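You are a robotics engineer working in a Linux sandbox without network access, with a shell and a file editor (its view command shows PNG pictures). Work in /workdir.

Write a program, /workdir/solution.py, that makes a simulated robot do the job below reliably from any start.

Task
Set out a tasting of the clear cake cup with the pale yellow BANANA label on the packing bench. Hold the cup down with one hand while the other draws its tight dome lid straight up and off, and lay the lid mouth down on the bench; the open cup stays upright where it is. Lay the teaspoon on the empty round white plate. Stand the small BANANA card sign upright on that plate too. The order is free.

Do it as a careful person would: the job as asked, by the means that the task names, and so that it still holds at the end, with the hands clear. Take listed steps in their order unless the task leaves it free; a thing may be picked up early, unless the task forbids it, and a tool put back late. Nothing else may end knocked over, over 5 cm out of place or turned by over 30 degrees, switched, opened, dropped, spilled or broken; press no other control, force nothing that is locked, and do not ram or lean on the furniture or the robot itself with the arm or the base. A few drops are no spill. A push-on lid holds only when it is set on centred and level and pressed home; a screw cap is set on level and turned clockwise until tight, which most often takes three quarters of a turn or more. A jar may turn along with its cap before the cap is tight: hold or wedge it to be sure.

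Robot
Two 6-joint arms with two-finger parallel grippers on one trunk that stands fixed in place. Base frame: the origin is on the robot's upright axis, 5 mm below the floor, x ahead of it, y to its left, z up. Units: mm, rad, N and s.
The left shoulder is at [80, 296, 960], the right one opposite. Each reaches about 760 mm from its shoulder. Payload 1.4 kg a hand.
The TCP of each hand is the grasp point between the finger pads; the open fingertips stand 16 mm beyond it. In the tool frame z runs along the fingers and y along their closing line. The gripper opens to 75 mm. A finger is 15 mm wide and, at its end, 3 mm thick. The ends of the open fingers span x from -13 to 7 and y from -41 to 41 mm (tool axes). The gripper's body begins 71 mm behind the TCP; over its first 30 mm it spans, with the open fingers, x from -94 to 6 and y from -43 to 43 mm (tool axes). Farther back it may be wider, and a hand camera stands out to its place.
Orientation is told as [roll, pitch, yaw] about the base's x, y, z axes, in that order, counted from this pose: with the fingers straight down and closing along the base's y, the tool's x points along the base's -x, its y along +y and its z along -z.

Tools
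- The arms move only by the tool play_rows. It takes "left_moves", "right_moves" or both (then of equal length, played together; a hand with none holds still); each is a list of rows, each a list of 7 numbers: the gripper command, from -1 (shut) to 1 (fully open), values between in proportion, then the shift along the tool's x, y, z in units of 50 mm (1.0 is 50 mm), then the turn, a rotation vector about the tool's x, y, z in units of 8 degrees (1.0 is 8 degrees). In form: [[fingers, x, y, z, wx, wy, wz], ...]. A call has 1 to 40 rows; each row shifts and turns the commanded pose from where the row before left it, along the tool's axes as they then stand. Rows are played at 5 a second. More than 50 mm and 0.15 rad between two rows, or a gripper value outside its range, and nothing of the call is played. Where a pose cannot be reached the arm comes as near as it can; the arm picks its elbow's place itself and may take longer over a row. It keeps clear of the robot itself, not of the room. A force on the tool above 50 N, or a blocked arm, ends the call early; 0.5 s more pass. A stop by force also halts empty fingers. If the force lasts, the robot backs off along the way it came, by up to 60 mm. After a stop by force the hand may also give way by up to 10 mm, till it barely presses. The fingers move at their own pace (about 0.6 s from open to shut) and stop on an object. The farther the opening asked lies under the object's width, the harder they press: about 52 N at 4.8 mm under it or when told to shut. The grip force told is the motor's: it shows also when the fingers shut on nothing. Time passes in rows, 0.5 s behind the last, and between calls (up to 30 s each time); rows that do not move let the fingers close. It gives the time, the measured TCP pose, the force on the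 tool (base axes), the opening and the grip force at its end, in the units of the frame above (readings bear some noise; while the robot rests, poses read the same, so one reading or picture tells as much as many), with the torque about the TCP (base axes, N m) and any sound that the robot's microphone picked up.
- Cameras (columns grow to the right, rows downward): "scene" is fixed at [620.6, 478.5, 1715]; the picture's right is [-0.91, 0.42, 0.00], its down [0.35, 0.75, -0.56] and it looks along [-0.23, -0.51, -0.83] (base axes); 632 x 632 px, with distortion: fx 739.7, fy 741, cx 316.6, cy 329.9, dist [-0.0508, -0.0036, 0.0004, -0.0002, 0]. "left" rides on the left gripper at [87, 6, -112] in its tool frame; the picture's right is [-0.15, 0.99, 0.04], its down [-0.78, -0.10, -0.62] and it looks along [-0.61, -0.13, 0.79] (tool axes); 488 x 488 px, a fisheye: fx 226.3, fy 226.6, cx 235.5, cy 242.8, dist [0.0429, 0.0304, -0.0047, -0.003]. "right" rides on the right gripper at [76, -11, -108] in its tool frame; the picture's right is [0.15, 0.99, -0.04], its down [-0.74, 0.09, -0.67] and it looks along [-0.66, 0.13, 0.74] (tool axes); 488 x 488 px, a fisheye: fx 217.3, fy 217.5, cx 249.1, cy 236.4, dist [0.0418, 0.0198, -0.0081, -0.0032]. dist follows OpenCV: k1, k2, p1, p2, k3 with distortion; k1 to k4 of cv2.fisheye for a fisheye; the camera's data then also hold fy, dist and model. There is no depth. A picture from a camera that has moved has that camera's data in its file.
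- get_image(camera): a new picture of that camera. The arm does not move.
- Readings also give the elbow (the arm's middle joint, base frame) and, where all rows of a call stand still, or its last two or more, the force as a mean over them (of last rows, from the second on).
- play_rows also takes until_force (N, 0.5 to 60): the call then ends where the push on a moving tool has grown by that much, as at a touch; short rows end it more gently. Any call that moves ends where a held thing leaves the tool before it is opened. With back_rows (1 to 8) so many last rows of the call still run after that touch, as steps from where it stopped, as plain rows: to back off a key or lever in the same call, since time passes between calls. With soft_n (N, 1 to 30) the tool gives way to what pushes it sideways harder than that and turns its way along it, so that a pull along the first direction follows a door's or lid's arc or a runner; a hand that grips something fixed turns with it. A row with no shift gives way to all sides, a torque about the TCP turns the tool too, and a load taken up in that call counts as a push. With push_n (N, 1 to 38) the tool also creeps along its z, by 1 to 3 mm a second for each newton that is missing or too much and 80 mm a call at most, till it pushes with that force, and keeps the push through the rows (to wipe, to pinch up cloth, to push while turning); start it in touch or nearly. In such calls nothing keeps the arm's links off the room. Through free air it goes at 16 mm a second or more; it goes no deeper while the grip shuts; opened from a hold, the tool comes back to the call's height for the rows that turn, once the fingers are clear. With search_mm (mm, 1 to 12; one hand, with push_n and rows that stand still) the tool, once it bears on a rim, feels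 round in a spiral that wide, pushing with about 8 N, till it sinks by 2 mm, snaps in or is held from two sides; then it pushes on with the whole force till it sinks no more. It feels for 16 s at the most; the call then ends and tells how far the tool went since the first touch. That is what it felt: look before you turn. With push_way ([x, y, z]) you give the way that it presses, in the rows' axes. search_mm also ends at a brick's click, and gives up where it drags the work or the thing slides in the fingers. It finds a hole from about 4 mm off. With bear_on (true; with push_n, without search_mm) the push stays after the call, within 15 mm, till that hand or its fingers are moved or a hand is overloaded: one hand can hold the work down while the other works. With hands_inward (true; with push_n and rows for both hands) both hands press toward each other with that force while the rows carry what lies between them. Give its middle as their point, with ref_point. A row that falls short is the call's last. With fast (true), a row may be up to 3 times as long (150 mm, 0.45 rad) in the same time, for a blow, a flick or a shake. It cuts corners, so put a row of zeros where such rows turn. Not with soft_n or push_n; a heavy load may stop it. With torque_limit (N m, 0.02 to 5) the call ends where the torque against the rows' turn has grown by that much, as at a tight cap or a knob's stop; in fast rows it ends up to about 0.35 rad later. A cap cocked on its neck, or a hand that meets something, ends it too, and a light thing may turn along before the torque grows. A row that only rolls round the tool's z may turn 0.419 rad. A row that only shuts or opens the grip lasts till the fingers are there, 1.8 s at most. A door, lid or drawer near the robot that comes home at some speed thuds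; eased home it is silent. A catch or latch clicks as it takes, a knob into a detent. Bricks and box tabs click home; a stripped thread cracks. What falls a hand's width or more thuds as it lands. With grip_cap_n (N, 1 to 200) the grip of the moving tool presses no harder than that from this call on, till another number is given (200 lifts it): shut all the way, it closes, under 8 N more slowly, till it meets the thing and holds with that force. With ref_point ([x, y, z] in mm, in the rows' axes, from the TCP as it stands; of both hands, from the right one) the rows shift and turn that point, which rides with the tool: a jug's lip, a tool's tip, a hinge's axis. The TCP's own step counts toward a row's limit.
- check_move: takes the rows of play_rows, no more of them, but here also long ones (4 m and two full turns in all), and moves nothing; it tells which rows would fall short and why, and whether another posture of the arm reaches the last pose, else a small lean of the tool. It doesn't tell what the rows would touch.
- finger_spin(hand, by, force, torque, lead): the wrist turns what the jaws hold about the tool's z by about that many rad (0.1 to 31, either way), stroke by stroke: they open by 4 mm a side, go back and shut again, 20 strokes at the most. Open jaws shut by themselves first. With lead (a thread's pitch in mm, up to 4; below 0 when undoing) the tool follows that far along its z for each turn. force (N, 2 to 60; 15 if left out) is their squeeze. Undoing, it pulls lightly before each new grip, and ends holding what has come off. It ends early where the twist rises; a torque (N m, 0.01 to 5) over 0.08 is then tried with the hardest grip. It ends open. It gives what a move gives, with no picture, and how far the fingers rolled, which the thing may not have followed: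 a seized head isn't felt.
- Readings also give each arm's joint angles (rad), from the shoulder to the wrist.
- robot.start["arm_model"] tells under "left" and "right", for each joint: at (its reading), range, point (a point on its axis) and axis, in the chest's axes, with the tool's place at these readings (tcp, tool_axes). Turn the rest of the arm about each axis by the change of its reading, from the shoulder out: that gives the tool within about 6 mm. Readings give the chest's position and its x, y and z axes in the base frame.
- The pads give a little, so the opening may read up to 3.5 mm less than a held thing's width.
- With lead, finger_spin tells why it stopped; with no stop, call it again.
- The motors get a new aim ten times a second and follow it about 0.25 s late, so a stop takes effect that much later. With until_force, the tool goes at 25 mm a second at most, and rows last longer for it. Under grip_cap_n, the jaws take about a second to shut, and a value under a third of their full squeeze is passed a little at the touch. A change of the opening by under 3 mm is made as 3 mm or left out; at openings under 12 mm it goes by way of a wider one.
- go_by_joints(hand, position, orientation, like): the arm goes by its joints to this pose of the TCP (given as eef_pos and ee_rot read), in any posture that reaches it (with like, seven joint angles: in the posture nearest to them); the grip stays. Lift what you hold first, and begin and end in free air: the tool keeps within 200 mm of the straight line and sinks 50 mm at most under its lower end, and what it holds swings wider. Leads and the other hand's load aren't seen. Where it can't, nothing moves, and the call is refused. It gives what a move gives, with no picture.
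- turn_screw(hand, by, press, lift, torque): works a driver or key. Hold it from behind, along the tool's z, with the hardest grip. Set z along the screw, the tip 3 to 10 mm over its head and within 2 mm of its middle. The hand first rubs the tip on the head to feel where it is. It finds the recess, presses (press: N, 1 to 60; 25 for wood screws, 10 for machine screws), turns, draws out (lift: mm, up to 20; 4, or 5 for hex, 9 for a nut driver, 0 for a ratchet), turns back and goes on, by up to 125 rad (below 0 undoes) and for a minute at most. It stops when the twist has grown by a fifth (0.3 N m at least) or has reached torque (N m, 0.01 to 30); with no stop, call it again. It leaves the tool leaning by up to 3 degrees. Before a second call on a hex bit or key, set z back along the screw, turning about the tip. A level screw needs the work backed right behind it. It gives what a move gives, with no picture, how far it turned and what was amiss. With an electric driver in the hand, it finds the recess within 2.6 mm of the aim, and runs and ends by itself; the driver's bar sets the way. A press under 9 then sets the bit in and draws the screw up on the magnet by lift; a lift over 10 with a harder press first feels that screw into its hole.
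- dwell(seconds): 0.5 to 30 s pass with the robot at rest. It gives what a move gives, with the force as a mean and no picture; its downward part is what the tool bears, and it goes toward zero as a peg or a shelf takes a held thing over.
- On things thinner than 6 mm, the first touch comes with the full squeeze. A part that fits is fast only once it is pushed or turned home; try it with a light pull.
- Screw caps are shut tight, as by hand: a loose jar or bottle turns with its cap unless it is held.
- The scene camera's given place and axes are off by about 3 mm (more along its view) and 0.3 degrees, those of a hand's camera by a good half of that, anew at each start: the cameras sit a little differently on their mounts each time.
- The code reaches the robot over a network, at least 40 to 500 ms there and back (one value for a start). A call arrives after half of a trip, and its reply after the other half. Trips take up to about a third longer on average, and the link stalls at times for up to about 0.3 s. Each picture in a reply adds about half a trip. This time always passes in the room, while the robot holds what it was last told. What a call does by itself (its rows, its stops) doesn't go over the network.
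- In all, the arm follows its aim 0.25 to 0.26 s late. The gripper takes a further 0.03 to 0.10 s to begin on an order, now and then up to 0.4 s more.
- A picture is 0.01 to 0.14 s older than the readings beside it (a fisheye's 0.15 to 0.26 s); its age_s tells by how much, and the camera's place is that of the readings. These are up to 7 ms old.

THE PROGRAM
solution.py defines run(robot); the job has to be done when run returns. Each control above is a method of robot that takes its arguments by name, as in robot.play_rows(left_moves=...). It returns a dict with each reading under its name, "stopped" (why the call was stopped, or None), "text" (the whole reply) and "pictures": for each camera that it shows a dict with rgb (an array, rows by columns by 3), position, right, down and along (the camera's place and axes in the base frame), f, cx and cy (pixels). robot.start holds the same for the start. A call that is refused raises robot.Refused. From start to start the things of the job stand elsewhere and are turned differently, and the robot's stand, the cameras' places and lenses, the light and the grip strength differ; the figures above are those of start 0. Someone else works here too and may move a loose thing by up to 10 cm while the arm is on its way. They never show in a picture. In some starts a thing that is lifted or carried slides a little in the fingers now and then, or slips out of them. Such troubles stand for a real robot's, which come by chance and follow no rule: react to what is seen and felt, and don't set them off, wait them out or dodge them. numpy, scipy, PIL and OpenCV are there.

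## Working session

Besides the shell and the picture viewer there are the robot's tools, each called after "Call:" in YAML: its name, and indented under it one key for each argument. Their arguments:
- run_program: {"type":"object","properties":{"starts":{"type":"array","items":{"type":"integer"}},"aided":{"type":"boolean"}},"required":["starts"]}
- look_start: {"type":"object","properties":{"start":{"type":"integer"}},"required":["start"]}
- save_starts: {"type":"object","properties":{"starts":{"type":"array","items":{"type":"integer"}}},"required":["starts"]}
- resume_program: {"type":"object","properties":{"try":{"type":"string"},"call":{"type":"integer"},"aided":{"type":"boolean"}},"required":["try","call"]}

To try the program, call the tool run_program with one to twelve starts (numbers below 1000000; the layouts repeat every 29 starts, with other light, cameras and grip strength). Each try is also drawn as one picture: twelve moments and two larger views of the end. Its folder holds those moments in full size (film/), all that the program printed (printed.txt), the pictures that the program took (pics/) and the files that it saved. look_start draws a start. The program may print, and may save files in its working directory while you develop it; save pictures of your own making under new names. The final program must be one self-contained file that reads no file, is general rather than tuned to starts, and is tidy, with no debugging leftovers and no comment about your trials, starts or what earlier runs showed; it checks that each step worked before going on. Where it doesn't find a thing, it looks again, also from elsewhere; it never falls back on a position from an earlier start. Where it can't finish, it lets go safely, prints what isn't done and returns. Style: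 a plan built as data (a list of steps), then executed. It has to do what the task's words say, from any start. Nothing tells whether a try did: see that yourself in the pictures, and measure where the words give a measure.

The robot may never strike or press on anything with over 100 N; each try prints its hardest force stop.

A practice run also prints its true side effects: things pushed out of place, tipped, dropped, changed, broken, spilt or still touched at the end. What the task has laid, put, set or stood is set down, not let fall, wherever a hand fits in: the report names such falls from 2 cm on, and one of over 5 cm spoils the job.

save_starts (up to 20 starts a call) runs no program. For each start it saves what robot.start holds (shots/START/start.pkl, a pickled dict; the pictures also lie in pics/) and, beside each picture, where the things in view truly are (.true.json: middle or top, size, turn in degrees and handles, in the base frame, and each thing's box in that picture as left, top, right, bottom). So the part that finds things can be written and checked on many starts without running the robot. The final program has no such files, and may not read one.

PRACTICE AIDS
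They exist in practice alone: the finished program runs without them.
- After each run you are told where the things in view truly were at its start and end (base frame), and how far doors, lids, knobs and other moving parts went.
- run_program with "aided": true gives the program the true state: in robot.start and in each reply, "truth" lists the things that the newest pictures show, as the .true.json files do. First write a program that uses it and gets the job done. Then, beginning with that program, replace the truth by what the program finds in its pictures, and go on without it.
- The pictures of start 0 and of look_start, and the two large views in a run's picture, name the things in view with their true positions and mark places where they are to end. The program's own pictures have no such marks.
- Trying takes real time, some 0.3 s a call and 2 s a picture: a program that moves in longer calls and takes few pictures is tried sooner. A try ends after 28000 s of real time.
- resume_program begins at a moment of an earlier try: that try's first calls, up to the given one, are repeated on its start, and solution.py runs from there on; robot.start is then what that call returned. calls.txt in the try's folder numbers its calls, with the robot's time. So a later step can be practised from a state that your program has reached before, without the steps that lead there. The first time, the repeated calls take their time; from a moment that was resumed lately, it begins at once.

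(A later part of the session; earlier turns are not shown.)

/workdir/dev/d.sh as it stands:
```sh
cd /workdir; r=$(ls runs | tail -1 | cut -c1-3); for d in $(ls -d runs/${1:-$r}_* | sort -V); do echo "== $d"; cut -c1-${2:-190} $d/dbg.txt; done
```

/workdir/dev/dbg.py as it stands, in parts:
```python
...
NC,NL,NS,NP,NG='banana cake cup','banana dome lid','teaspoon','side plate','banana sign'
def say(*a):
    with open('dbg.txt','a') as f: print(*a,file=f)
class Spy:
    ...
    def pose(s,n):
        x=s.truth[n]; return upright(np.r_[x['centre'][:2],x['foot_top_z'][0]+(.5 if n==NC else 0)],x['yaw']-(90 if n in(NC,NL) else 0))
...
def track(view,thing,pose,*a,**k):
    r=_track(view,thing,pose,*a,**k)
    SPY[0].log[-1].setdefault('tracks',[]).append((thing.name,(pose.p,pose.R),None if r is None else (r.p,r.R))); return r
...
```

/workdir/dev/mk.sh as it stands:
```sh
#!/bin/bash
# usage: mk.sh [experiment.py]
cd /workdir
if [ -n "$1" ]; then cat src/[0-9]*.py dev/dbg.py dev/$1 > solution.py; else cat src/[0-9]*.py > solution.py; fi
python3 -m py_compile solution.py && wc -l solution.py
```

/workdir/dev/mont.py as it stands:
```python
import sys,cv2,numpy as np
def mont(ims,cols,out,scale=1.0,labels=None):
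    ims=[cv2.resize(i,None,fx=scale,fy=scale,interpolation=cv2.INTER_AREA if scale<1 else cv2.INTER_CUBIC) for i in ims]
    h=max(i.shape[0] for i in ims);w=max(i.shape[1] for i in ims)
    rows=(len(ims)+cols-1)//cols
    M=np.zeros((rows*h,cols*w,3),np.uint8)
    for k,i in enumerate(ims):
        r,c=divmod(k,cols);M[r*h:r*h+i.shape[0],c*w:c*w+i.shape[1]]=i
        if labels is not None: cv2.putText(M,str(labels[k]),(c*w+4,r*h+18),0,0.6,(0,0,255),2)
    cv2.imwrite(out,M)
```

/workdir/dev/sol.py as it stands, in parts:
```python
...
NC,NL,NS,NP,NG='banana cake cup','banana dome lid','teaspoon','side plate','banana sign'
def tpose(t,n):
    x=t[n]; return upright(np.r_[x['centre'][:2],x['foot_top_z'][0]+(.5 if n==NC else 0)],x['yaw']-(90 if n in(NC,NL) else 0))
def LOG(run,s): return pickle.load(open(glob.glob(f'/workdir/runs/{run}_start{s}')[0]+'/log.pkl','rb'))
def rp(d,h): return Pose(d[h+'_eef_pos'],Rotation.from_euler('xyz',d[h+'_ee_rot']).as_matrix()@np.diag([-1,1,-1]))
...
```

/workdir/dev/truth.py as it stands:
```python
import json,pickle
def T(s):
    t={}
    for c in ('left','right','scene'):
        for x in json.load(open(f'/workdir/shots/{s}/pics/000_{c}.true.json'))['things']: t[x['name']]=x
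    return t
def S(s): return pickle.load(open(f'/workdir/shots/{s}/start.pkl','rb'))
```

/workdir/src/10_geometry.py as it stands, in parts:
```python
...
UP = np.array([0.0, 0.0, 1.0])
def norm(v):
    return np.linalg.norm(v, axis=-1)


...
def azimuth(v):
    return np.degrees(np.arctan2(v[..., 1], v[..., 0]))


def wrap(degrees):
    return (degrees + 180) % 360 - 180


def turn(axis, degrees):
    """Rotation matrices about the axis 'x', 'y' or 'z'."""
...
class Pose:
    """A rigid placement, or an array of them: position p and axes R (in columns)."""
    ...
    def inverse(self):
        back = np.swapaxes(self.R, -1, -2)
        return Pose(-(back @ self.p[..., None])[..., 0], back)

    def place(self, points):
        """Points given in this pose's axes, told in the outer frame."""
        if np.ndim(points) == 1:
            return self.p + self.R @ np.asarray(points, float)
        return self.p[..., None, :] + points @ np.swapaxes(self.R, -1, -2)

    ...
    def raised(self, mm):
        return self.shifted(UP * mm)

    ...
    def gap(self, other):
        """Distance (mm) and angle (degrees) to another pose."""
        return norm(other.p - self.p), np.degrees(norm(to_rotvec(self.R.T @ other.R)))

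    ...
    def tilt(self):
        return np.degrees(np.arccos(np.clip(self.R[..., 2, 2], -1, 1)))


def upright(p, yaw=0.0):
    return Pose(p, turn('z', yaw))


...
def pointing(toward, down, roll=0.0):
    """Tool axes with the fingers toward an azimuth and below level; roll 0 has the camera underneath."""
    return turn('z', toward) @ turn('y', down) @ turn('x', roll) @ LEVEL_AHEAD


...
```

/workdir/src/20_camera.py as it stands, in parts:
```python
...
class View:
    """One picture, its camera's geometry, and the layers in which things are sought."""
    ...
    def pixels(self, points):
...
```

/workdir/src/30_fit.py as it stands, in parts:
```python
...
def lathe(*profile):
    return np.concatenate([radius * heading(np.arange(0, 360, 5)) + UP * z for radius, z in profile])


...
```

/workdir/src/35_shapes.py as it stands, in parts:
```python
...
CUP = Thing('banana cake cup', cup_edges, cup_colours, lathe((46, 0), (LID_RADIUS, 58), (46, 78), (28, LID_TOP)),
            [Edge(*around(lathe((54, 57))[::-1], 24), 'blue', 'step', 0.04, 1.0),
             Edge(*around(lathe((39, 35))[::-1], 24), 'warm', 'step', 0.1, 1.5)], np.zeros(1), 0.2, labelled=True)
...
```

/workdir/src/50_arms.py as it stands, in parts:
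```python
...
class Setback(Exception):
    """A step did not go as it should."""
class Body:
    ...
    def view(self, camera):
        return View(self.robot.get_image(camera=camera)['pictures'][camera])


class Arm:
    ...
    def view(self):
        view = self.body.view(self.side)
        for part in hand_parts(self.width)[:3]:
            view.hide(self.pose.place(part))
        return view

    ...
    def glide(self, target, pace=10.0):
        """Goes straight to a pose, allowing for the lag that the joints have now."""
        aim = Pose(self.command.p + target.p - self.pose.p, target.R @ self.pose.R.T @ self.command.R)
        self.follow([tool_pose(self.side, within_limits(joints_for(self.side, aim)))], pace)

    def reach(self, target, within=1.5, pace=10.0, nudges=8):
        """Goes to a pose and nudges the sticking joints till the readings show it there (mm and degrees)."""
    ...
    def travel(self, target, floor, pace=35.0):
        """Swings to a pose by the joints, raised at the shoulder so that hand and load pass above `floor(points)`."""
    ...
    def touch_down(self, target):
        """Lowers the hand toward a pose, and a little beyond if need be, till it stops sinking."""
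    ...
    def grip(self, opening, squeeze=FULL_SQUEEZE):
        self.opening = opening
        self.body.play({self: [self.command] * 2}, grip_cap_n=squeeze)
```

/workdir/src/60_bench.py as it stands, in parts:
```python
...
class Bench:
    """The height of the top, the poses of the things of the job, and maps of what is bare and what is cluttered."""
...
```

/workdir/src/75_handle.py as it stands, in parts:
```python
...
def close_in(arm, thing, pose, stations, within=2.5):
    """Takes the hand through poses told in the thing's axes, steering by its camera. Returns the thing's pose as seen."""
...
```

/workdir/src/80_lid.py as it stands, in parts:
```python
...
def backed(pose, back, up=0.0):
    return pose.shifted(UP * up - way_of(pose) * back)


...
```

```bash
cd /workdir && cat dev/pics.py && cat > dev/i3.py <<'E'
import sys; sys.path.insert(0,'dev')
from sol import *
L=[e for e in LOG('025',7) if e['tag']=='top']
ims=[]
for i,e in enumerate(L[:15]):
    c=tpose(e['truth'],NC); h=rp(e['read'],'left')
    tr=e.get('tracks',[[0,0,None]])[-1][2]
    rel=h.inverse().place(c.p+UP*93)
    print(i,e['read']['left_width'],'true top in tool',rel,'yaw rel',round(wrap(azimuth(h.R[:,1])-c.yaw),1), None if tr is None else (h.inverse().place(Pose(*tr).place(UP*93)), Pose(*tr).tilt.round(1)))
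    if i%3==2 or i%3==1: ims.append(cv2.resize(e['pic']['rgb'][60:400,70:410,::-1],(420,420)))
cv2.imwrite('dev/z.png',np.vstack([np.hstack(ims[0::2][:4]),np.hstack(ims[1::2][:4])]))
E
python3 dev/i3.py
```

```text
exec(open('/workdir/dev/sol.py').read())
# pics.py run starts tagsubstr [slice] [scale] [cols]
run,starts,tag=sys.argv[1:4]; sl=eval('np.s_['+(sys.argv[4] if len(sys.argv)>4 else ':')+']'); sc=float(sys.argv[5]) if len(sys.argv)>5 else .7
ims=[];lab=[]
for s in starts.split(','):
    for e in [e for e in LOG(run,s) if tag in e['tag']][sl]:
        ims.append(cv2.resize(e['pic']['rgb'][...,::-1],(488,488),interpolation=cv2.INTER_AREA)); lab.append(f"{s} {e['n']} {e['tag']}")
mont(ims,int(sys.argv[6]) if len(sys.argv)>6 else 5,'/workdir/dev/z.png',sc,lab)
0 75.0 true top in tool [ 1.9 -0.  26.7] yaw rel -140.0 (array([ 4. ,  1.3, 26.5]), np.float64(3.3))
1 75.0 true top in tool [-4.2 -0.3 18.2] yaw rel -143.8 (array([-4. ,  0.4, 18.6]), np.float64(4.4))
2 54.0 true top in tool [-6.  -1.2 14.4] yaw rel -146.6 None
3 75.0 true top in tool [ 0.4  0.2 26.7] yaw rel -141.7 (array([ 1.6,  1. , 26.7]), np.float64(4.0))
4 75.0 true top in tool [-3.4 -0.1 17.7] yaw rel -139.3 (array([-1.7,  0.7, 17.1]), np.float64(3.5))
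5 54.0 true top in tool [-10.8  -1.7  16.1] yaw rel -147.4 None
6 75.0 true top in tool [-2.3 -2.6 32.4] yaw rel -142.6 (array([ 0.4, -1.6, 32.2]), np.float64(3.9))
7 75.0 true top in tool [-4.6 -1.7 18.5] yaw rel -133.6 (array([-2. , -1.1, 17.8]), np.float64(3.1))
8 53.8 true top in tool [-12.5  -2.1  16.3] yaw rel -147.0 None
9 74.8 true top in tool [-7.1 -4.4 26.9] yaw rel -141.8 (array([-4.8, -3.6, 26.3]), np.float64(3.4))
10 74.8 true top in tool [-4.  -1.1 19. ] yaw rel -128.3 (array([-1.9, -1.2, 18. ]), np.float64(3.6))
11 0.0 true top in tool [-36.   -2.4  24.8] yaw rel -132.6 None
12 74.5 true top in tool [-26.5  -5.9  40.1] yaw rel -127.3 (array([-23.5,  -6.5,  38.8]), np.float64(3.2))
13 74.5 true top in tool [-4.8 -0.5 20.3] yaw rel -122.9 (array([-3.2,  1.7, 19.4]), np.float64(3.1))
14 0.0 true top in tool [-22.5  -3.   28.2] yaw rel -128.3 None
```

View /workdir/dev/z.png

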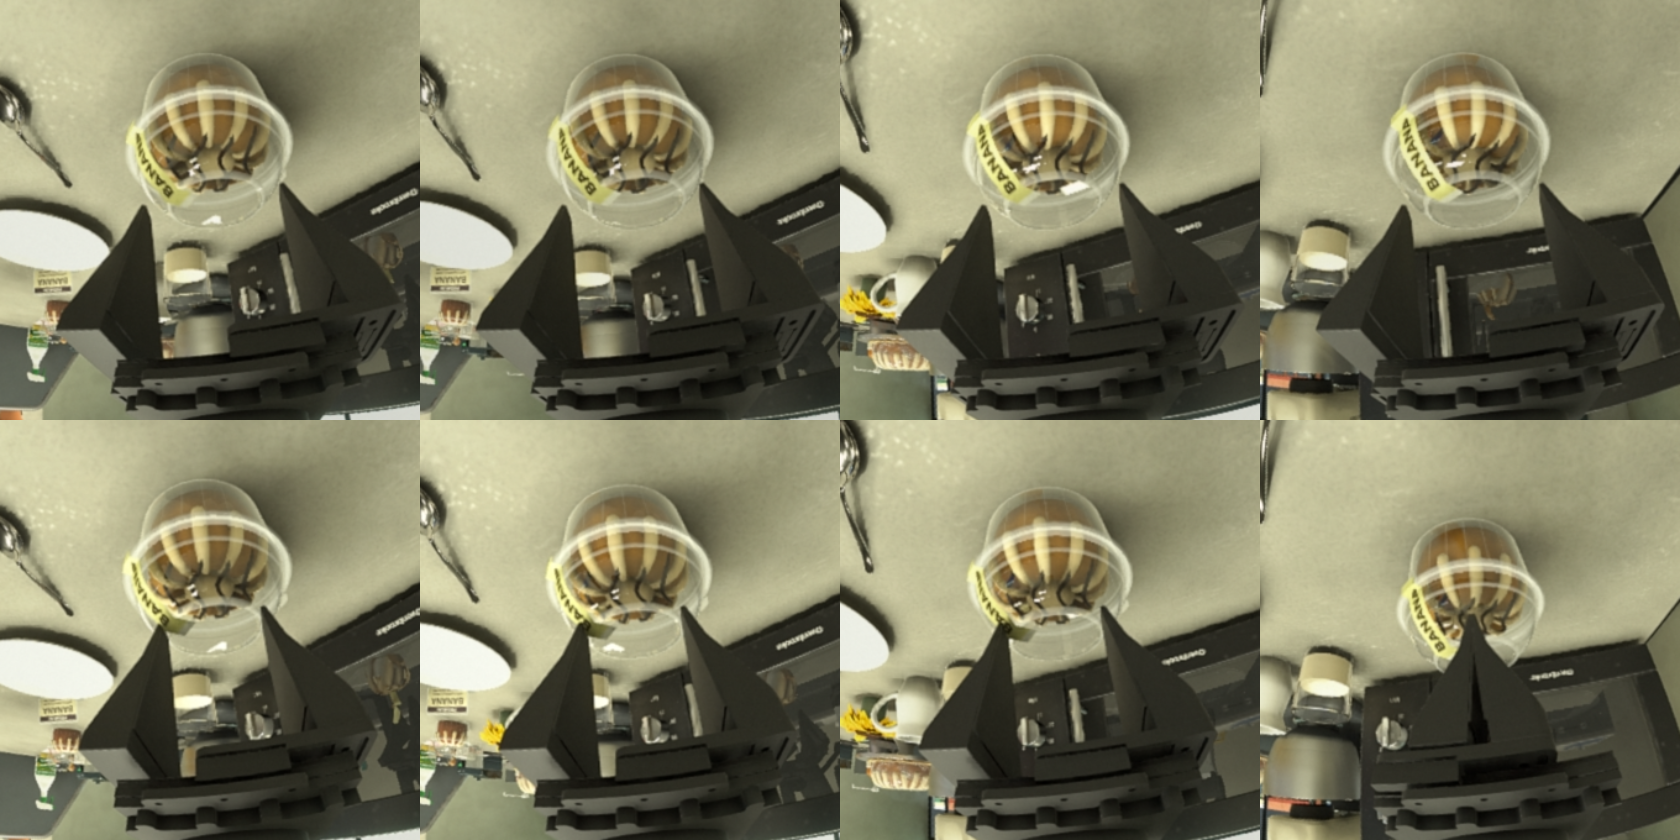

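```bash
cd /workdir && cat > dev/i2.py <<'E'
def work(spy,b):
    bench=Bench(); bench.level=spy.pose(NP).p[2]; L,R=b.arms
    cup0=spy.pose(NC); spy.tag='top'
    def at(a,z,x=0): return upright((0,0,0),180+a)@Pose((x,0,z),pointing(0,70,0))@Pose((-5,0,-16))
    def rel():
        p=spy.pose(NC).inverse()@L.pose; a=wrap(azimuth(p.R[:,1])-270)
        return 'w%.1f a%.1f %s'%(L.width,a,turn('z',-180-a)@p.place(np.array([5,0,16.])))
    L.travel(cup0@at(-55,130),bench.high_road)
    def one(a,z):
        L.view(); cup=spy.pose(NC); L.reach(cup@at(a,103),2); L.reach(cup@at(a,z),0.8,nudges=6)
        out=[rel()]
        for cap in (3,200):
            L.grip(0,cap); out.append(rel())
            if L.width<30: break
        say(a,z,' | '.join(out))
        if L.width>30 and max(spy.pose(NC).gap(cup0))>12: L.reach(cup0@spy.pose(NC).inverse()@L.pose,3,pace=4)
        L.grip(75); L.glide(L.pose.raised(18))
    for z in (88,):
      for a in range(-60,5,6):
        one(a,z)
        if norm(spy.pose(NC).p-cup0.p)>50: return
E
bash dev/mk.sh i2.py
```

```text
1176 solution.py
```

Call:
run_program:
  starts: [7]
  aided: true

```text
start 7: the program ran to its end; ended at 53 s after 38 calls; force stops 0; side effects: cup banana was pushed out of place; cup banana was moved or tipped; picture: runs/026_start7/film.png
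truly, at the start (base frame, mm): banana cake cup middle [511.0, 146.0, 938.0], turned -79.0 degrees; teaspoon middle [409.0, 35.0, 917.0], turned 135.0 degrees; side plate middle [460.0, -155.0, 920.0], turned 89.0 degrees; banana sign middle [514.0, -306.0, 935.0], turned -132.0 degrees; banana dome lid middle [511.0, 146.0, 984.0], turned -79.0 degrees; small banana cake middle [511.0, 146.0, 944.0], turned -51.0 degrees; carrot dome lid middle [595.0, -594.0, 984.0], turned -57.0 degrees; small carrot cake middle [595.0, -594.0, 944.0], turned -130.0 degrees; carrot cake cup middle [595.0, -594.0, 938.0], turned -57.0 degrees
truly, at the end (base frame, mm): banana cake cup middle [472.0, 101.0, 938.0], turned -77.0 degrees; teaspoon middle [409.0, 35.0, 917.0], turned 135.0 degrees; side plate middle [460.0, -155.0, 920.0], turned 89.0 degrees; banana sign middle [514.0, -306.0, 935.0], turned -132.0 degrees; banana dome lid middle [472.0, 101.0, 984.0], turned -77.0 degrees; small banana cake middle [471.0, 102.0, 944.0], turned -52.0 degrees; microwave timer dial middle [738.0, -15.0, 1007.0], turned to 0.0 degrees (shut 0.0, open 300.0); glass of glaze middle [668.0, -82.0, 952.0], turned 67.0 degrees; microwave power dial middle [738.0, -15.0, 1104.0], turned to 180.0 degrees (shut 0.0, open 180.0); microwave door middle [768.0, 214.0, 1051.0], turned to 0.0 degrees (shut 0.0, open 100.0); spare silk sunflower middle [682.0, -376.0, 960.0], turned 89.0 degrees; cream jug middle [648.0, -198.0, 960.0], turned -138.0 degrees; bud pot middle [679.0, -376.0, 936.0], turned 89.0 degrees; carrot dome lid middle [595.0, -594.0, 984.0], turned -57.0 degrees; small carrot cake middle [595.0, -594.0, 944.0], turned -130.0 degrees; carrot cake cup middle [595.0, -594.0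, 938.0], turned -57.0 degrees
truly, parts that move: microwave door turns from 0 (shut) to 100 (open) degrees: 0 at the start, 0 to 0 on the way, 0 at the end; microwave power dial turns from 0 (shut) to 180 (open) degrees: 180 at the start, 180 to 180 on the way, 180 at the end; microwave timer dial turns from 0 (shut) to 300 (open) degrees: 0 at the start, 0 to 0 on the way, 0 at the end
```

```bash
cd /workdir && bash dev/d.sh
```

```text
== runs/026_start7
-60 88 w75.0 a-59.9 [ 4.4  2.5 88.2] | w0.0 a-58.9 [-0.  20.4 92.5]
-54 88 w74.5 a-57.1 [ 0.3  3.2 88.4] | w0.0 a-59.3 [-2.5 23.1 94.1]
```

```bash
cd /workdir && bash dev/d.sh 023; cat dev/h5.py; python3 -c "import mujoco" 2>&1 | tail -1
```

```text
== runs/023_start7
BL 0.8 BR -3.8 cup [512.0, 146.0, 938.0] y-80.0 t0
BL 7.9 BR -8.8 cup [513.0, 147.0, 938.0] y-81.0 t0
71.5 w 71.0 S 9.7 BL 5.8 BR -9.5 cup [515.0, 148.0, 938.0] y-82.0 t0
68 w 66.8 S 6.7 BL 8.3 BR -9.6 cup [516.0, 147.0, 938.0] y-82.0 t0
   ! 38 stopped in row 2 (left hand): the held thing left the tool; the commanded pose is now the measured one [('stopped in row 2 (left hand)', 'the held thing left the tool; the commanded 
SETBACK a move was stopped: stopped in row 2 (left hand): the held thing left the tool; the commanded pose is now the measured one
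== runs/023_start36
BL -0.4 BR -2.9 cup [514.0, 148.0, 938.0] y-78.0 t0
BL 5.5 BR -8.2 cup [515.0, 149.0, 938.0] y-80.0 t0
71.5 w 73.4 S 23.8 BL 6.0 BR -8.9 cup [515.0, 149.0, 938.0] y-80.0 t0
68 w 72.4 S 36.7 BL 7.0 BR -8.8 cup [515.0, 149.0, 938.0] y-81.0 t0
64.5 w 71.1 S 52.5 BL 6.5 BR -9.2 cup [515.0, 150.0, 938.0] y-81.0 t0
61 w 71.1 S 52.7 BL 7.2 BR -9.4 cup [515.0, 150.0, 938.0] y-81.0 t0
57.5 w 71.1 S 52.9 BL 6.9 BR -9.0 cup [515.0, 149.0, 938.0] y-81.0 t0
54 w 71.1 S 52.8 BL 6.5 BR -8.8 cup [515.0, 149.0, 938.0] y-81.0 t0
50 w 71.1 S 53.7 BL 7.1 BR -8.9 cup [515.0, 149.0, 938.0] y-81.0 t0
46 w 71.1 S 52.9 BL 7.3 BR -9.4 cup [515.0, 149.0, 938.0] y-81.0 t0
== runs/023_start65
BL 0.7 BR -2.5 cup [510.0, 144.0, 938.0] y-82.0 t0
BL 6.6 BR -8.0 cup [511.0, 144.0, 938.0] y-83.0 t0
71.5 w 73.3 S 21.2 BL 6.8 BR -7.2 cup [511.0, 144.0, 938.0] y-84.0 t0
68 w 72.2 S 34.0 BL 8.3 BR -8.1 cup [511.0, 144.0, 938.0] y-83.0 t0
64.5 w 69.5 S 37.7 BL 8.4 BR -9.1 cup [511.0, 143.0, 938.0] y-83.0 t0
61 w 65.4 S 33.0 BL 8.3 BR -8.5 cup [512.0, 142.0, 938.0] y-82.0 t0
57.5 w 63.1 S 39.3 BL 8.4 BR -8.8 cup [512.0, 142.0, 938.0] y-82.0 t0
54 w 61.2 S 48.9 BL 8.7 BR -7.7 cup [513.0, 141.0, 938.0] y-82.0 t0
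50 w 61.2 S 49.4 BL 8.3 BR -10.5 cup [513.0, 141.0, 938.0] y-82.0 t0
46 w 61.2 S 49.0 BL 8.7 BR -9.6 cup [513.0, 141.0, 938.0] y-82.0 t0
import numpy as np
from scipy.optimize import linprog
def hd(a): a=np.radians(a); return np.array([np.cos(a),np.sin(a),0])
Z=np.array([0,0,1.])
def cone(n,mu):
    a=np.cross(n,(0.3,0.5,0.8)); a/=np.linalg.norm(a); b=np.cross(n,a)
    return [n+mu*(np.cos(t)*a+np.sin(t)*b) for t in np.linspace(0,2*np.pi,32,endpoint=False)]
def solve(th,mu,mub,P=6,W=1,zt=40,Sp=20,tw=8):
    cols=[];tag=[]
    def add(p,n,m,t):
        for f in cone(n,m): cols.append(np.r_[f,np.cross(p,f)]); tag.append(t)
    add(np.array([-32,36,zt]),hd(-54),mu,1); add(np.array([-32,-36,zt]),hd(54),mu,2)
    for a in range(0,360,36): add(50.5*hd(a),Z,mub,0)
    u=hd(180-th); w=np.cross(Z,u)
    for s in(-1,1):
        add(49*u+57*Z+s*tw/2*w,Z,mu,3); add(49*u+67*Z+s*tw/2*w,-.803*u-.596*Z,mu,4)
    A=np.array(cols).T; tag=np.array(tag); n=len(tag); pull=tag>=3
    Aeq=np.c_[np.r_[A,[A[2]*pull],[A[2]*((tag==3)*1.-(tag==4))/2]],np.zeros(8)]; beq=np.r_[0,0,W,0,0,0,P,Sp]
    Aub=[np.r_[(hd(a)@A[:3])*pull,-1] for a in range(0,360,10)]+[np.r_[A[1]*((tag==2)*1.-(tag==1))/2,0],np.r_[-A[2]*((tag==1)|(tag==2)),0]]
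    r=linprog(np.r_[np.full(n,1e-3),1],Aub,[0]*36+[48,25],Aeq,beq)
    if r.status: return '      --       '
    x=r.x[:-1]; B=A[:2]@(x*pull)
    return '%4.1f@%4.0f S%2.0f V%2.0f'%(r.x[-1],np.degrees(np.arctan2(B[1],B[0]))%360,Aub[-2]@r.x,Aub[-1]@r.x)
for mub in(.3,.5,.8):
  for mu in(.52,.58,.65):
    print(mub,mu,' | '.join(solve(th,mu,mub) for th in(0,54,72,90,126,162,180)))
```

```bash
cd /workdir && cat > dev/i2.py <<'E'
def work(spy,b):
    bench=Bench(); bench.level=spy.pose(NP).p[2]; L,R=b.arms
    cup0=spy.pose(NC); spy.tag='top'; L.opening=44
    def at(a,z,x): return upright((0,0,0),180+a)@Pose((-x,0,z),pointing(0,40,0))@Pose((0,0,-16))
    def rel():
        p=spy.pose(NC).inverse()@L.pose; a=wrap(azimuth(p.R[:,1])-270)
        return 'w%.1f a%.1f %s'%(L.width,a,turn('z',-180-a)@p.place(np.array([0,0,16.])))
    L.travel(cup0@at(-60,110,70),bench.high_road)
    def one(a,z):
        L.view(); cup=spy.pose(NC); L.reach(cup@at(a,z,45),1.5); L.reach(cup@at(a,z,31),0.8,nudges=5)
        out=[rel()]
        for cap in (3,200):
            L.grip(0,cap); out.append(rel())
            if L.width<10: break
        say(a,z,' | '.join(out))
        if L.width>10 and max(spy.pose(NC).gap(cup0))>12: L.view(); L.reach(cup0@spy.pose(NC).inverse()@L.pose,3,pace=4)
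        L.grip(44); L.glide(backed(L.pose,14,3))
    for z in (84,):
      for a in range(-60,5,6):
        one(a,z)
        if norm(spy.pose(NC).p-cup0.p)>90: return
E
bash dev/mk.sh i2.py
```

```text
1176 solution.py
```

Call:
run_program:
  starts: [7]
  aided: true

```text
start 7: the program ran to its end; ended at 157 s after 120 calls; force stops 0; side effects: the hand isn't clear of cup banana/cap; picture: runs/027_start7/film.png
truly, at the start (base frame, mm): banana cake cup middle [511.0, 146.0, 938.0], turned -79.0 degrees; teaspoon middle [409.0, 35.0, 917.0], turned 135.0 degrees; side plate middle [460.0, -155.0, 920.0], turned 89.0 degrees; banana sign middle [514.0, -306.0, 935.0], turned -132.0 degrees; banana dome lid middle [511.0, 146.0, 984.0], turned -79.0 degrees; small banana cake middle [511.0, 146.0, 944.0], turned -51.0 degrees; carrot dome lid middle [595.0, -594.0, 984.0], turned -57.0 degrees; small carrot cake middle [595.0, -594.0, 944.0], turned -130.0 degrees; carrot cake cup middle [595.0, -594.0, 938.0], turned -57.0 degrees
truly, at the end (base frame, mm): banana cake cup middle [523.0, 150.0, 938.0], turned -82.0 degrees; teaspoon middle [409.0, 35.0, 917.0], turned 135.0 degrees; side plate middle [460.0, -155.0, 920.0], turned 89.0 degrees; banana sign middle [514.0, -306.0, 935.0], turned -132.0 degrees; banana dome lid middle [523.0, 150.0, 984.0], turned -82.0 degrees; small banana cake middle [523.0, 149.0, 944.0], turned -54.0 degrees; glass of glaze middle [668.0, -82.0, 952.0], turned 67.0 degrees; microwave door middle [768.0, 214.0, 1051.0], turned to 0.0 degrees (shut 0.0, open 100.0); microwave timer dial middle [738.0, -15.0, 1007.0], turned to 0.0 degrees (shut 0.0, open 300.0); microwave power dial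 middle [738.0, -15.0, 1104.0], turned to 180.0 degrees (shut 0.0, open 180.0); spare silk sunflower middle [682.0, -376.0, 960.0], turned 89.0 degrees; cream jug middle [648.0, -198.0, 960.0], turned -138.0 degrees; bud pot middle [679.0, -376.0, 936.0], turned 89.0 degrees; carrot dome lid middle [595.0, -594.0, 984.0], turned -57.0 degrees; small carrot cake middle [595.0, -594.0, 944.0], turned -130.0 degrees; carrot cake cup middle [595.0, -594.0, 938.0], turned -57.0 degrees
truly, parts that move: microwave door turns from 0 (shut) to 100 (open) degrees: 0 at the start, 0 to 0 on the way, 0 at the end; microwave timer dial turns from 0 (shut) to 300 (open) degrees: 0 at the start, 0 to 0 on the way, 0 at the end; microwave power dial turns from 0 (shut) to 180 (open) degrees: 180 at the start, 180 to 180 on the way, 180 at the end
```

```bash
cd /workdir && bash dev/d.sh
```

```text
== runs/027_start7
-60 84 w44.0 a-59.9 [-30.9   0.4  82.5] | w0.0 a-60.0 [-31.5  -0.2  82.5]
-54 84 w44.2 a-53.9 [-30.4   0.3  84.3] | w0.0 a-53.8 [-30.4   1.   84.8]
-48 84 w44.0 a-47.8 [-30.2   0.   84. ] | w0.0 a-48.0 [-30.7   0.5  82.8]
-42 84 w44.5 a-41.9 [-31.2  -0.   84.5] | w0.0 a-42.0 [-28.8   0.2  85.6]
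-36 84 w44.5 a-35.9 [-30.7  -0.1  84.7] | w0.0 a-36.0 [-30.7  -0.2  84.8]
-30 84 w43.5 a-30.0 [-31.4   0.2  84.6] | w0.0 a-29.8 [-29.5  -0.2  86.3]
-24 84 w44.5 a-24.0 [-30.5  -0.2  84.4] | w0.0 a-23.9 [-29.4  -0.1  85.5]
-18 84 w44.5 a-17.6 [-31.4   0.9  84.1] | w0.0 a-17.5 [-31.3   1.2  84.1]
-12 84 w43.5 a-11.9 [-30.7   0.4  83.7] | w0.0 a-10.3 [-32.   -4.1  84.4]
-6 84 w43.5 a-5.6 [-31.3   0.8  84.5] | w0.0 a-2.7 [-36.7  -2.1  84.2]
0 84 w44.5 a-0.1 [-29.5  -0.8  85.8] | w0.0 a-2.2 [-32.5   0.5  85.8]
```

```bash
cd /workdir && sed -i 's/at(a,z,45),1.5); L.reach(cup@at(a,z,31),0.8,nudges=5)/at(a,z,34),1.5); L.reach(cup@at(a,z,24),0.8,pace=4,nudges=4)/; s/for z in (84,)/for z in (80,)/; s/range(-60,5,6)/range(-66,-20,6)/' dev/i2.py && bash dev/mk.sh i2.py
```

```text
1176 solution.py
```

Call:
run_program:
  starts: [7]
  aided: true

```text
start 7: the program ran to its end; ended at 126 s after 96 calls; force stops 0; side effects: cup banana was pushed out of place; the hand isn't clear of cup banana; cup banana was moved or tipped; picture: runs/028_start7/film.png
truly, at the start (base frame, mm): banana cake cup middle [511.0, 146.0, 938.0], turned -79.0 degrees; teaspoon middle [409.0, 35.0, 917.0], turned 135.0 degrees; side plate middle [460.0, -155.0, 920.0], turned 89.0 degrees; banana sign middle [514.0, -306.0, 935.0], turned -132.0 degrees; banana dome lid middle [511.0, 146.0, 984.0], turned -79.0 degrees; small banana cake middle [511.0, 146.0, 944.0], turned -51.0 degrees; carrot dome lid middle [595.0, -594.0, 984.0], turned -57.0 degrees; small carrot cake middle [595.0, -594.0, 944.0], turned -130.0 degrees; carrot cake cup middle [595.0, -594.0, 938.0], turned -57.0 degrees
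truly, at the end (base frame, mm): banana cake cup middle [587.0, 89.0, 938.0], turned -72.0 degrees; teaspoon middle [409.0, 35.0, 917.0], turned 135.0 degrees; side plate middle [460.0, -155.0, 920.0], turned 89.0 degrees; banana sign middle [514.0, -306.0, 935.0], turned -132.0 degrees; banana dome lid middle [587.0, 89.0, 984.0], turned -72.0 degrees; small banana cake middle [588.0, 89.0, 944.0], turned -40.0 degrees; glass of glaze middle [668.0, -82.0, 952.0], turned 67.0 degrees; microwave timer dial middle [738.0, -15.0, 1007.0], turned to 0.0 degrees (shut 0.0, open 300.0); microwave power dial middle [738.0, -15.0, 1104.0], turned to 180.0 degrees (shut 0.0, open 180.0); microwave door middle [768.0, 214.0, 1051.0], turned to 0.0 degrees (shut 0.0, open 100.0); cream jug middle [648.0, -198.0, 960.0], turned -138.0 degrees; spare silk sunflower middle [682.0, -376.0, 960.0], turned 89.0 degrees; bud pot middle [679.0, -376.0, 936.0], turned 89.0 degrees; carrot dome lid middle [595.0, -594.0, 984.0], turned -57.0 degrees; small carrot cake middle [595.0, -594.0, 944.0], turned -130.0 degrees; carrot cake cup middle [595.0, -594.0, 938.0], turned -57.0 degrees
truly, parts that move: microwave door turns from 0 (shut) to 100 (open) degrees: 0 at the start, 0 to 0 on the way, 0 at the end; microwave timer dial turns from 0 (shut) to 300 (open) degrees: 0 at the start, 0 to 0 on the way, 0 at the end; microwave power dial turns from 0 (shut) to 180 (open) degrees: 180 at the start, 180 to 180 on the way, 180 at the end
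```

```bash
cd /workdir && bash dev/d.sh
```

```text
== runs/028_start7
-66 80 w44.0 a-64.9 [-24.4   1.9  80.8] | w0.0 a-69.9 [-30.9   1.8  78.8]
-60 80 w44.2 a-57.8 [-26.9   0.1  80. ] | w0.0 a-53.6 [-32.5  -3.7  81.8]
-54 80 w44.0 a-53.2 [-25.2   0.3  80. ] | w0.0 a-51.7 [-32.1  -0.3  79.8]
-48 80 w43.5 a-47.9 [-23.3   0.7  81.7] | w0.0 a-49.6 [-31.8  -0.6  80.2]
-42 80 w43.5 a-41.9 [-23.8   0.7  81.8] | w0.0 a-46.8 [-34.8   1.3  81.3]
-36 80 w43.5 a-35.8 [-25.1  -0.5  81.4] | w0.0 a-40.0 [-39.9   3.4  76.8]
-30 80 w44.5 a-28.7 [-26.7   0.7  80.3] | w0.0 a-36.6 [-36.2   7.4  79.4]
-24 80 w44.0 a-22.0 [-29.1   2.3  81.1] | w0.0 a-18.9 [-34.5   5.1  79.7]
```

```bash
cd /workdir && cat > dev/i2.py <<'E'
def work(spy,b):
    bench=Bench(); bench.level=spy.pose(NP).p[2]; L,R=b.arms
    cup0=spy.pose(NC); spy.tag='top'; L.opening=0
    def at(a,z,x=0): return upright((0,0,0),180+a)@Pose((x,0,z),pointing(0,72,0))@Pose((0,0,-16))
    def rel():
        p=upright(np.r_[spy.pose(NC).p[:2],cup0.p[2]],spy.pose(NC).yaw).inverse()@L.pose; a=wrap(azimuth(p.R[:,1])-270)
        return 'w%.1f a%.1f %s'%(L.width,a,turn('z',-180-a)@p.place(np.array([0,0,16.])))
    L.travel(cup0@at(0,130),bench.high_road); L.reach(cup0@at(0,104))
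    say('top',np.array(L.touch_down(cup0@at(0,94)))[-5:]-cup0.p[2],rel()); L.view()
    L.reach(cup0@at(0,104),3); L.grip(75)
    def one(a,z):
        cup=spy.pose(NC); L.reach(cup@at(a,z),0.6,nudges=6)
        out=[]
        for cap in (3,20,200):
            L.grip(0,cap); out.append(rel())
            if L.width<30: break
        say(a,z,' | '.join(out))
        if z in(92,88): L.view()
        L.grip(75)
    for z in (95,94,93,92,91,90,89,88,86): one(0,z)
    for a in range(-5,-42,-4): one(a,89)
E
bash dev/mk.sh i2.py
```

```text
1176 solution.py
```

Call:
run_program:
  starts: [0]
  aided: true

```text
start 0: the program ran to its end; ended at 150 s after 104 calls; force stops 1, the hardest at 87 N; side effects: cup banana tipped; cake banana tipped; cup banana/cap on the floor; cup banana was pushed out of place; cup banana was dropped, not set down; cup banana was moved or tipped; picture: runs/029_start0/film.png
truly, at the start (base frame, mm): banana cake cup middle [512.0, 226.0, 933.0], turned -97.0 degrees; teaspoon middle [501.0, 105.0, 912.0], turned 168.0 degrees; side plate middle [521.0, -50.0, 915.0], turned 94.0 degrees; banana sign middle [604.0, -238.0, 929.0], turned 22.0 degrees; small banana cake middle [512.0, 226.0, 939.0], turned -69.0 degrees; banana dome lid middle [512.0, 226.0, 979.0], turned -97.0 degrees; left bench cupboard door middle [390.0, 166.0, 515.0], turned to 0.0 degrees (shut 0.0, open 108.0); right bench cupboard door middle [436.0, -398.0, 515.0], turned to 0.0 degrees (shut 0.0, open 108.0); spare silk sunflower middle [746.0, -275.0, 955.0], turned 95.0 degrees; bud pot middle [743.0, -276.0, 931.0], turned 95.0 degrees
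truly, at the end (base frame, mm): banana cake cup middle [376.0, 571.0, 76.0], turned -84.0 degrees; teaspoon middle [501.0, 105.0, 912.0], turned 168.0 degrees; side plate middle [521.0, -50.0, 915.0], turned 94.0 degrees; banana sign middle [604.0, -238.0, 929.0], turned 22.0 degrees; microwave door middle [778.0, 320.0, 1046.0], turned to 0.0 degrees (shut 0.0, open 100.0); spare silk sunflower middle [746.0, -275.0, 955.0], turned 95.0 degrees; bud pot middle [743.0, -276.0, 931.0], turned 95.0 degrees
truly, parts that move: left bench cupboard door turns from 0 (shut) to 108 (open) degrees: 0 at the start, 0 to 0 on the way, 0 at the end; right bench cupboard door turns from 0 (shut) to 108 (open) degrees: 0 at the start, 0 to 0 on the way, 0 at the end; microwave door turns from 0 (shut) to 100 (open) degrees: 0 at the start, 0 to 0 on the way, 0 at the end; microwave power dial turns from 0 (shut) to 180 (open) degrees: 180 at the start, 180 to 180 on the way, 180 at the end; microwave timer dial turns from 0 (shut) to 300 (open) degrees: 0 at the start, 0 to 0 on the way, 0 at the end; microwave turntable turns from 0 (shut) to 90 (open) degrees: 0 at the start, 0 to 0 on the way, 0 at the end
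```

```bash
cd /workdir && bash dev/d.sh
```

```text
== runs/029_start0
top [118.  111.9 109.2 108.5 108.4] w0.0 a-0.1 [-0.  -0.8 93.2]
0 95 w0.0 a0.0 [-1.3  0.3 97. ]
0 94 w0.0 a-0.8 [-3.2 15.4 93.5]
0 93 w0.5 a-1.5 [-4.  15.7 92.6]
0 92 w15.4 a-1.8 [-3.4  6.9 92.3]
0 91 w37.7 a-1.7 [-3.  -4.  91.4] | w7.1 a-2.6 [-4.5  7.5 91.5]
0 90 w37.3 a-1.4 [-4.3 -3.9 90.6] | w26.0 a-1.2 [-4.2  0.8 90.8]
0 89 w36.8 a-1.2 [-4.  -5.8 90. ] | w26.2 a-1.0 [-4.2 -0.2 90. ]
0 88 w24.8 a0.1 [-4.8 -6.  88.5]
0 86 w37.5 a0.7 [ -6.6 -10.2  84.4] | w32.7 a-0.5 [ -6.9 -11.   85.7] | w0.0 a-10.4 [ -8.4 -26.8  84.7]
   ! 104 stopped in row 6 (left hand): the force on the tool passed its limit at 87 N (the readings are from after the stop); the commanded pose is now the measured one [('heard', 'thud'), (
SETBACK a move was stopped: stopped in row 6 (left hand): the force on the tool passed its limit at 87 N (the readings are from after the stop); the commanded pose is now the measured one
```

View /workdir/runs/029_start0/film.png

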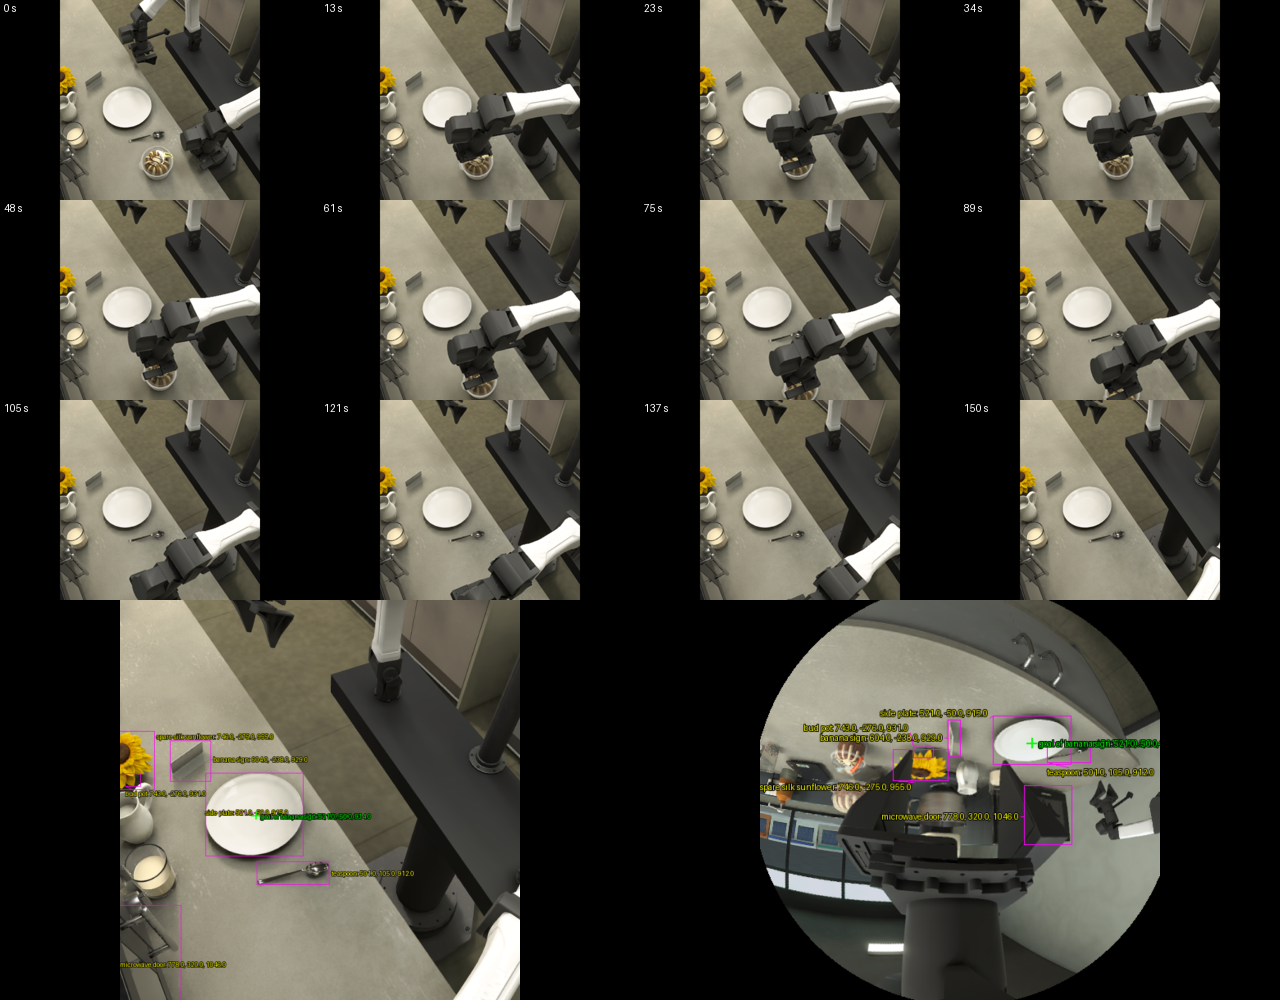

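```bash
cd /workdir && cat > dev/i2.py <<'E'
def work(spy,b):
    bench=Bench(); bench.level=spy.pose(NP).p[2]; L,R=b.arms
    cup=cup0=spy.pose(NC); spy.tag='top'
    def at(a,z,x=0): return upright((0,0,0),180+a)@Pose((x,0,z),pointing(0,70,0))@Pose((0,0,-16))
    def rel():
        nonlocal cup
        cup=track(L.view(),CUP,cup)
        p=cup.inverse()@L.pose; a=wrap(azimuth(p.R[:,1])-270)
        return 'w%.1f a%.0f %s'%(L.width,a,turn('z',-180-a)@p.place(np.array([0,0,16.])))
    L.travel(cup0@at(0,130),bench.high_road); cup=close_in(L,CUP,cup,[at(0,125),at(0,105),at(0,100)])
    def one(a,z):
        rel(); L.reach(cup@at(a,z),0.6,nudges=6)
        out=[]
        for cap in (3,200):
            L.grip(0,cap); out.append(rel())
            if L.width<30: break
        say(a,z,' | '.join(out))
        L.grip(75)
        if norm(spy.pose(NC).p-cup0.p)>50: raise Setback('far')
    for z in (95,94,93,92,91,90,89,88,86): one(0,z)
    for a in range(-5,-42,-4): one(a,89)
E
bash dev/mk.sh i2.py
```

```text
1176 solution.py
```

Call:
run_program:
  starts: [0]
  aided: true

```text
start 0: the program ran to its end; ended at 108 s after 87 calls; force stops 0; side effects: cup banana was pushed out of place; cup banana/cap is still touched; cup banana was moved or tipped; picture: runs/030_start0/film.png
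truly, at the start (base frame, mm): banana cake cup middle [512.0, 226.0, 933.0], turned -97.0 degrees; teaspoon middle [501.0, 105.0, 912.0], turned 168.0 degrees; side plate middle [521.0, -50.0, 915.0], turned 94.0 degrees; banana sign middle [604.0, -238.0, 929.0], turned 22.0 degrees; small banana cake middle [512.0, 226.0, 939.0], turned -69.0 degrees; banana dome lid middle [512.0, 226.0, 979.0], turned -97.0 degrees; left bench cupboard door middle [390.0, 166.0, 515.0], turned to 0.0 degrees (shut 0.0, open 108.0); right bench cupboard door middle [436.0, -398.0, 515.0], turned to 0.0 degrees (shut 0.0, open 108.0); spare silk sunflower middle [746.0, -275.0, 955.0], turned 95.0 degrees; bud pot middle [743.0, -276.0, 931.0], turned 95.0 degrees
truly, at the end (base frame, mm): banana cake cup middle [520.0, 287.0, 933.0], turned -93.0 degrees; teaspoon middle [501.0, 105.0, 912.0], turned 168.0 degrees; side plate middle [521.0, -50.0, 915.0], turned 94.0 degrees; banana sign middle [604.0, -238.0, 929.0], turned 22.0 degrees; banana dome lid middle [520.0, 287.0, 979.0], turned -93.0 degrees; small banana cake middle [520.0, 287.0, 939.0], turned -63.0 degrees; microwave door middle [778.0, 320.0, 1046.0], turned to 0.0 degrees (shut 0.0, open 100.0); microwave timer dial middle [769.0, 89.0, 1002.0], turned to 0.0 degrees (shut 0.0, open 300.0); microwave power dial middle [769.0, 89.0, 1099.0], turned to 180.0 degrees (shut 0.0, open 180.0); glass of glaze middle [741.0, 12.0, 947.0], turned 112.0 degrees; spare silk sunflower middle [746.0, -275.0, 955.0], turned 95.0 degrees; bud pot middle [743.0, -276.0, 931.0], turned 95.0 degrees; microwave turntable middle [943.0, 325.0, 953.0], turned to 0.0 degrees (shut 0.0, open 90.0)
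truly, parts that move: left bench cupboard door turns from 0 (shut) to 108 (open) degrees: 0 at the start, 0 to 0 on the way, 0 at the end; right bench cupboard door turns from 0 (shut) to 108 (open) degrees: 0 at the start, 0 to 0 on the way, 0 at the end; microwave door turns from 0 (shut) to 100 (open) degrees: 0 at the start, 0 to 0 on the way, 0 at the end; microwave power dial turns from 0 (shut) to 180 (open) degrees: 180 at the start, 180 to 180 on the way, 180 at the end; microwave timer dial turns from 0 (shut) to 300 (open) degrees: 0 at the start, 0 to 0 on the way, 0 at the end; microwave turntable turns from 0 (shut) to 90 (open) degrees: 0 at the start, 0 to 0 on the way, 0 at the end
```

```bash
cd /workdir && bash dev/d.sh
```

```text
== runs/030_start0
0 95 w0.0 a1 [-1.2  1.8 95.9]
0 94 w0.2 a1 [-0.3 -0.7 95.1]
0 93 w0.2 a-1 [-1.3  0.5 96.6]
0 92 w0.0 a0 [-1.4 -2.  94.8]
0 91 w0.0 a-0 [  1.9 -11.9  91.6]
0 90 w0.0 a-1 [ -1.5 -13.5  91.2]
0 89 w22.5 a-1 [-2.4 -9.3 91.9]
SETBACK far
```

```bash
cd /workdir && cat > dev/i4.py <<'E'
import sys; sys.path.insert(0,'dev')
from sol import *
L=[e for e in LOG('028',7) if e['tag']=='top']
e=L[2]; print(e['truth'][NL],e['truth'][NC])
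out=[]
for s in range(29):
    t=TR(s); v=View(ST(s)['pictures']['scene']); c=tpose(t,NC); b=t[NL]['box']; bc=t[NC]['box']
    d=(c.p+UP*57-v.camera.p)@v.camera.R[:,2]
    ring=v.pixels(c.place(lathe((55.5,58)))); k=111/np.ptp(ring[:,0])
    n=ring[:,0].argmax()*5
    out.append((n,s,(b[2]-b[0])*k,(bc[2]-bc[0])*k,t[NL]['size'],t[NC]['size']))
for o in sorted(out): print(o[0],o[1],'%.1f %.1f'%o[2:4],*o[4:])
E
python3 dev/i4.py
```

```text
{'name': 'banana dome lid', 'centre': [527.0, 134.0, 984.0], 'size': [111.0, 111.0, 37.0], 'yaw': -83.0, 'tilt': 0, 'foot_top_z': [966.0, 1003.0]} {'name': 'banana cake cup', 'centre': [527.0, 134.0, 938.0], 'size': [101.0, 96.0, 56.0], 'yaw': -83.0, 'tilt': 0, 'foot_top_z': [909.0, 966.0]}
5 28 119.4 107.6 [111.0, 111.0, 37.0] [101.0, 96.0, 56.0]
20 27 115.2 106.8 [111.0, 111.0, 37.0] [101.0, 96.0, 56.0]
25 15 113.6 110.0 [111.0, 111.0, 37.0] [101.0, 96.0, 56.0]
50 18 111.7 109.0 [111.0, 111.0, 37.0] [101.0, 96.0, 56.0]
140 21 112.0 107.2 [111.0, 111.0, 37.0] [101.0, 96.0, 56.0]
190 22 117.2 107.5 [111.0, 111.0, 37.0] [101.0, 96.0, 56.0]
195 7 116.5 106.5 [111.0, 111.0, 37.0] [101.0, 96.0, 56.0]
200 23 113.1 106.8 [111.0, 111.0, 37.0] [101.0, 96.0, 56.0]
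205 20 114.1 108.2 [111.0, 111.0, 37.0] [101.0, 96.0, 56.0]
255 12 111.7 109.4 [111.0, 111.0, 37.0] [101.0, 96.0, 56.0]
260 11 111.0 111.0 [111.0, 111.0, 37.0] [101.0, 96.0, 56.0]
275 6 106.6 101.4 [111.0, 111.0, 37.0] [101.0, 96.0, 56.0]
280 1 111.4 110.3 [111.0, 111.0, 37.0] [101.0, 96.0, 56.0]
290 8 112.1 108.6 [111.0, 111.0, 37.0] [101.0, 96.0, 56.0]
305 13 110.6 107.2 [111.0, 111.0, 37.0] [101.0, 96.0, 56.0]
310 19 110.0 106.1 [111.0, 111.0, 37.0] [101.0, 96.0, 56.0]
320 16 110.3 106.9 [111.0, 111.0, 37.0] [101.0, 96.0, 56.0]
325 25 115.4 108.8 [111.0, 111.0, 37.0] [101.0, 96.0, 56.0]
330 10 113.9 106.6 [111.0, 111.0, 37.0] [101.0, 96.0, 56.0]
330 17 114.4 107.0 [111.0, 111.0, 37.0] [101.0, 96.0, 56.0]
330 24 114.7 106.5 [111.0, 111.0, 37.0] [101.0, 96.0, 56.0]
335 26 118.8 109.8 [111.0, 111.0, 37.0] [101.0, 96.0, 56.0]
340 0 115.9 106.4 [111.0, 111.0, 37.0] [101.0, 96.0, 56.0]
340 4 116.8 108.1 [111.0, 111.0, 37.0] [101.0, 96.0, 56.0]
345 3 117.8 108.0 [111.0, 111.0, 37.0] [101.0, 96.0, 56.0]
350 2 117.2 108.0 [111.0, 111.0, 37.0] [101.0, 96.0, 56.0]
350 9 118.8 107.8 [111.0, 111.0, 37.0] [101.0, 96.0, 56.0]
350 14 117.5 106.8 [111.0, 111.0, 37.0] [101.0, 96.0, 56.0]
355 5 118.7 107.9 [111.0, 111.0, 37.0] [101.0, 96.0, 56.0]
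```

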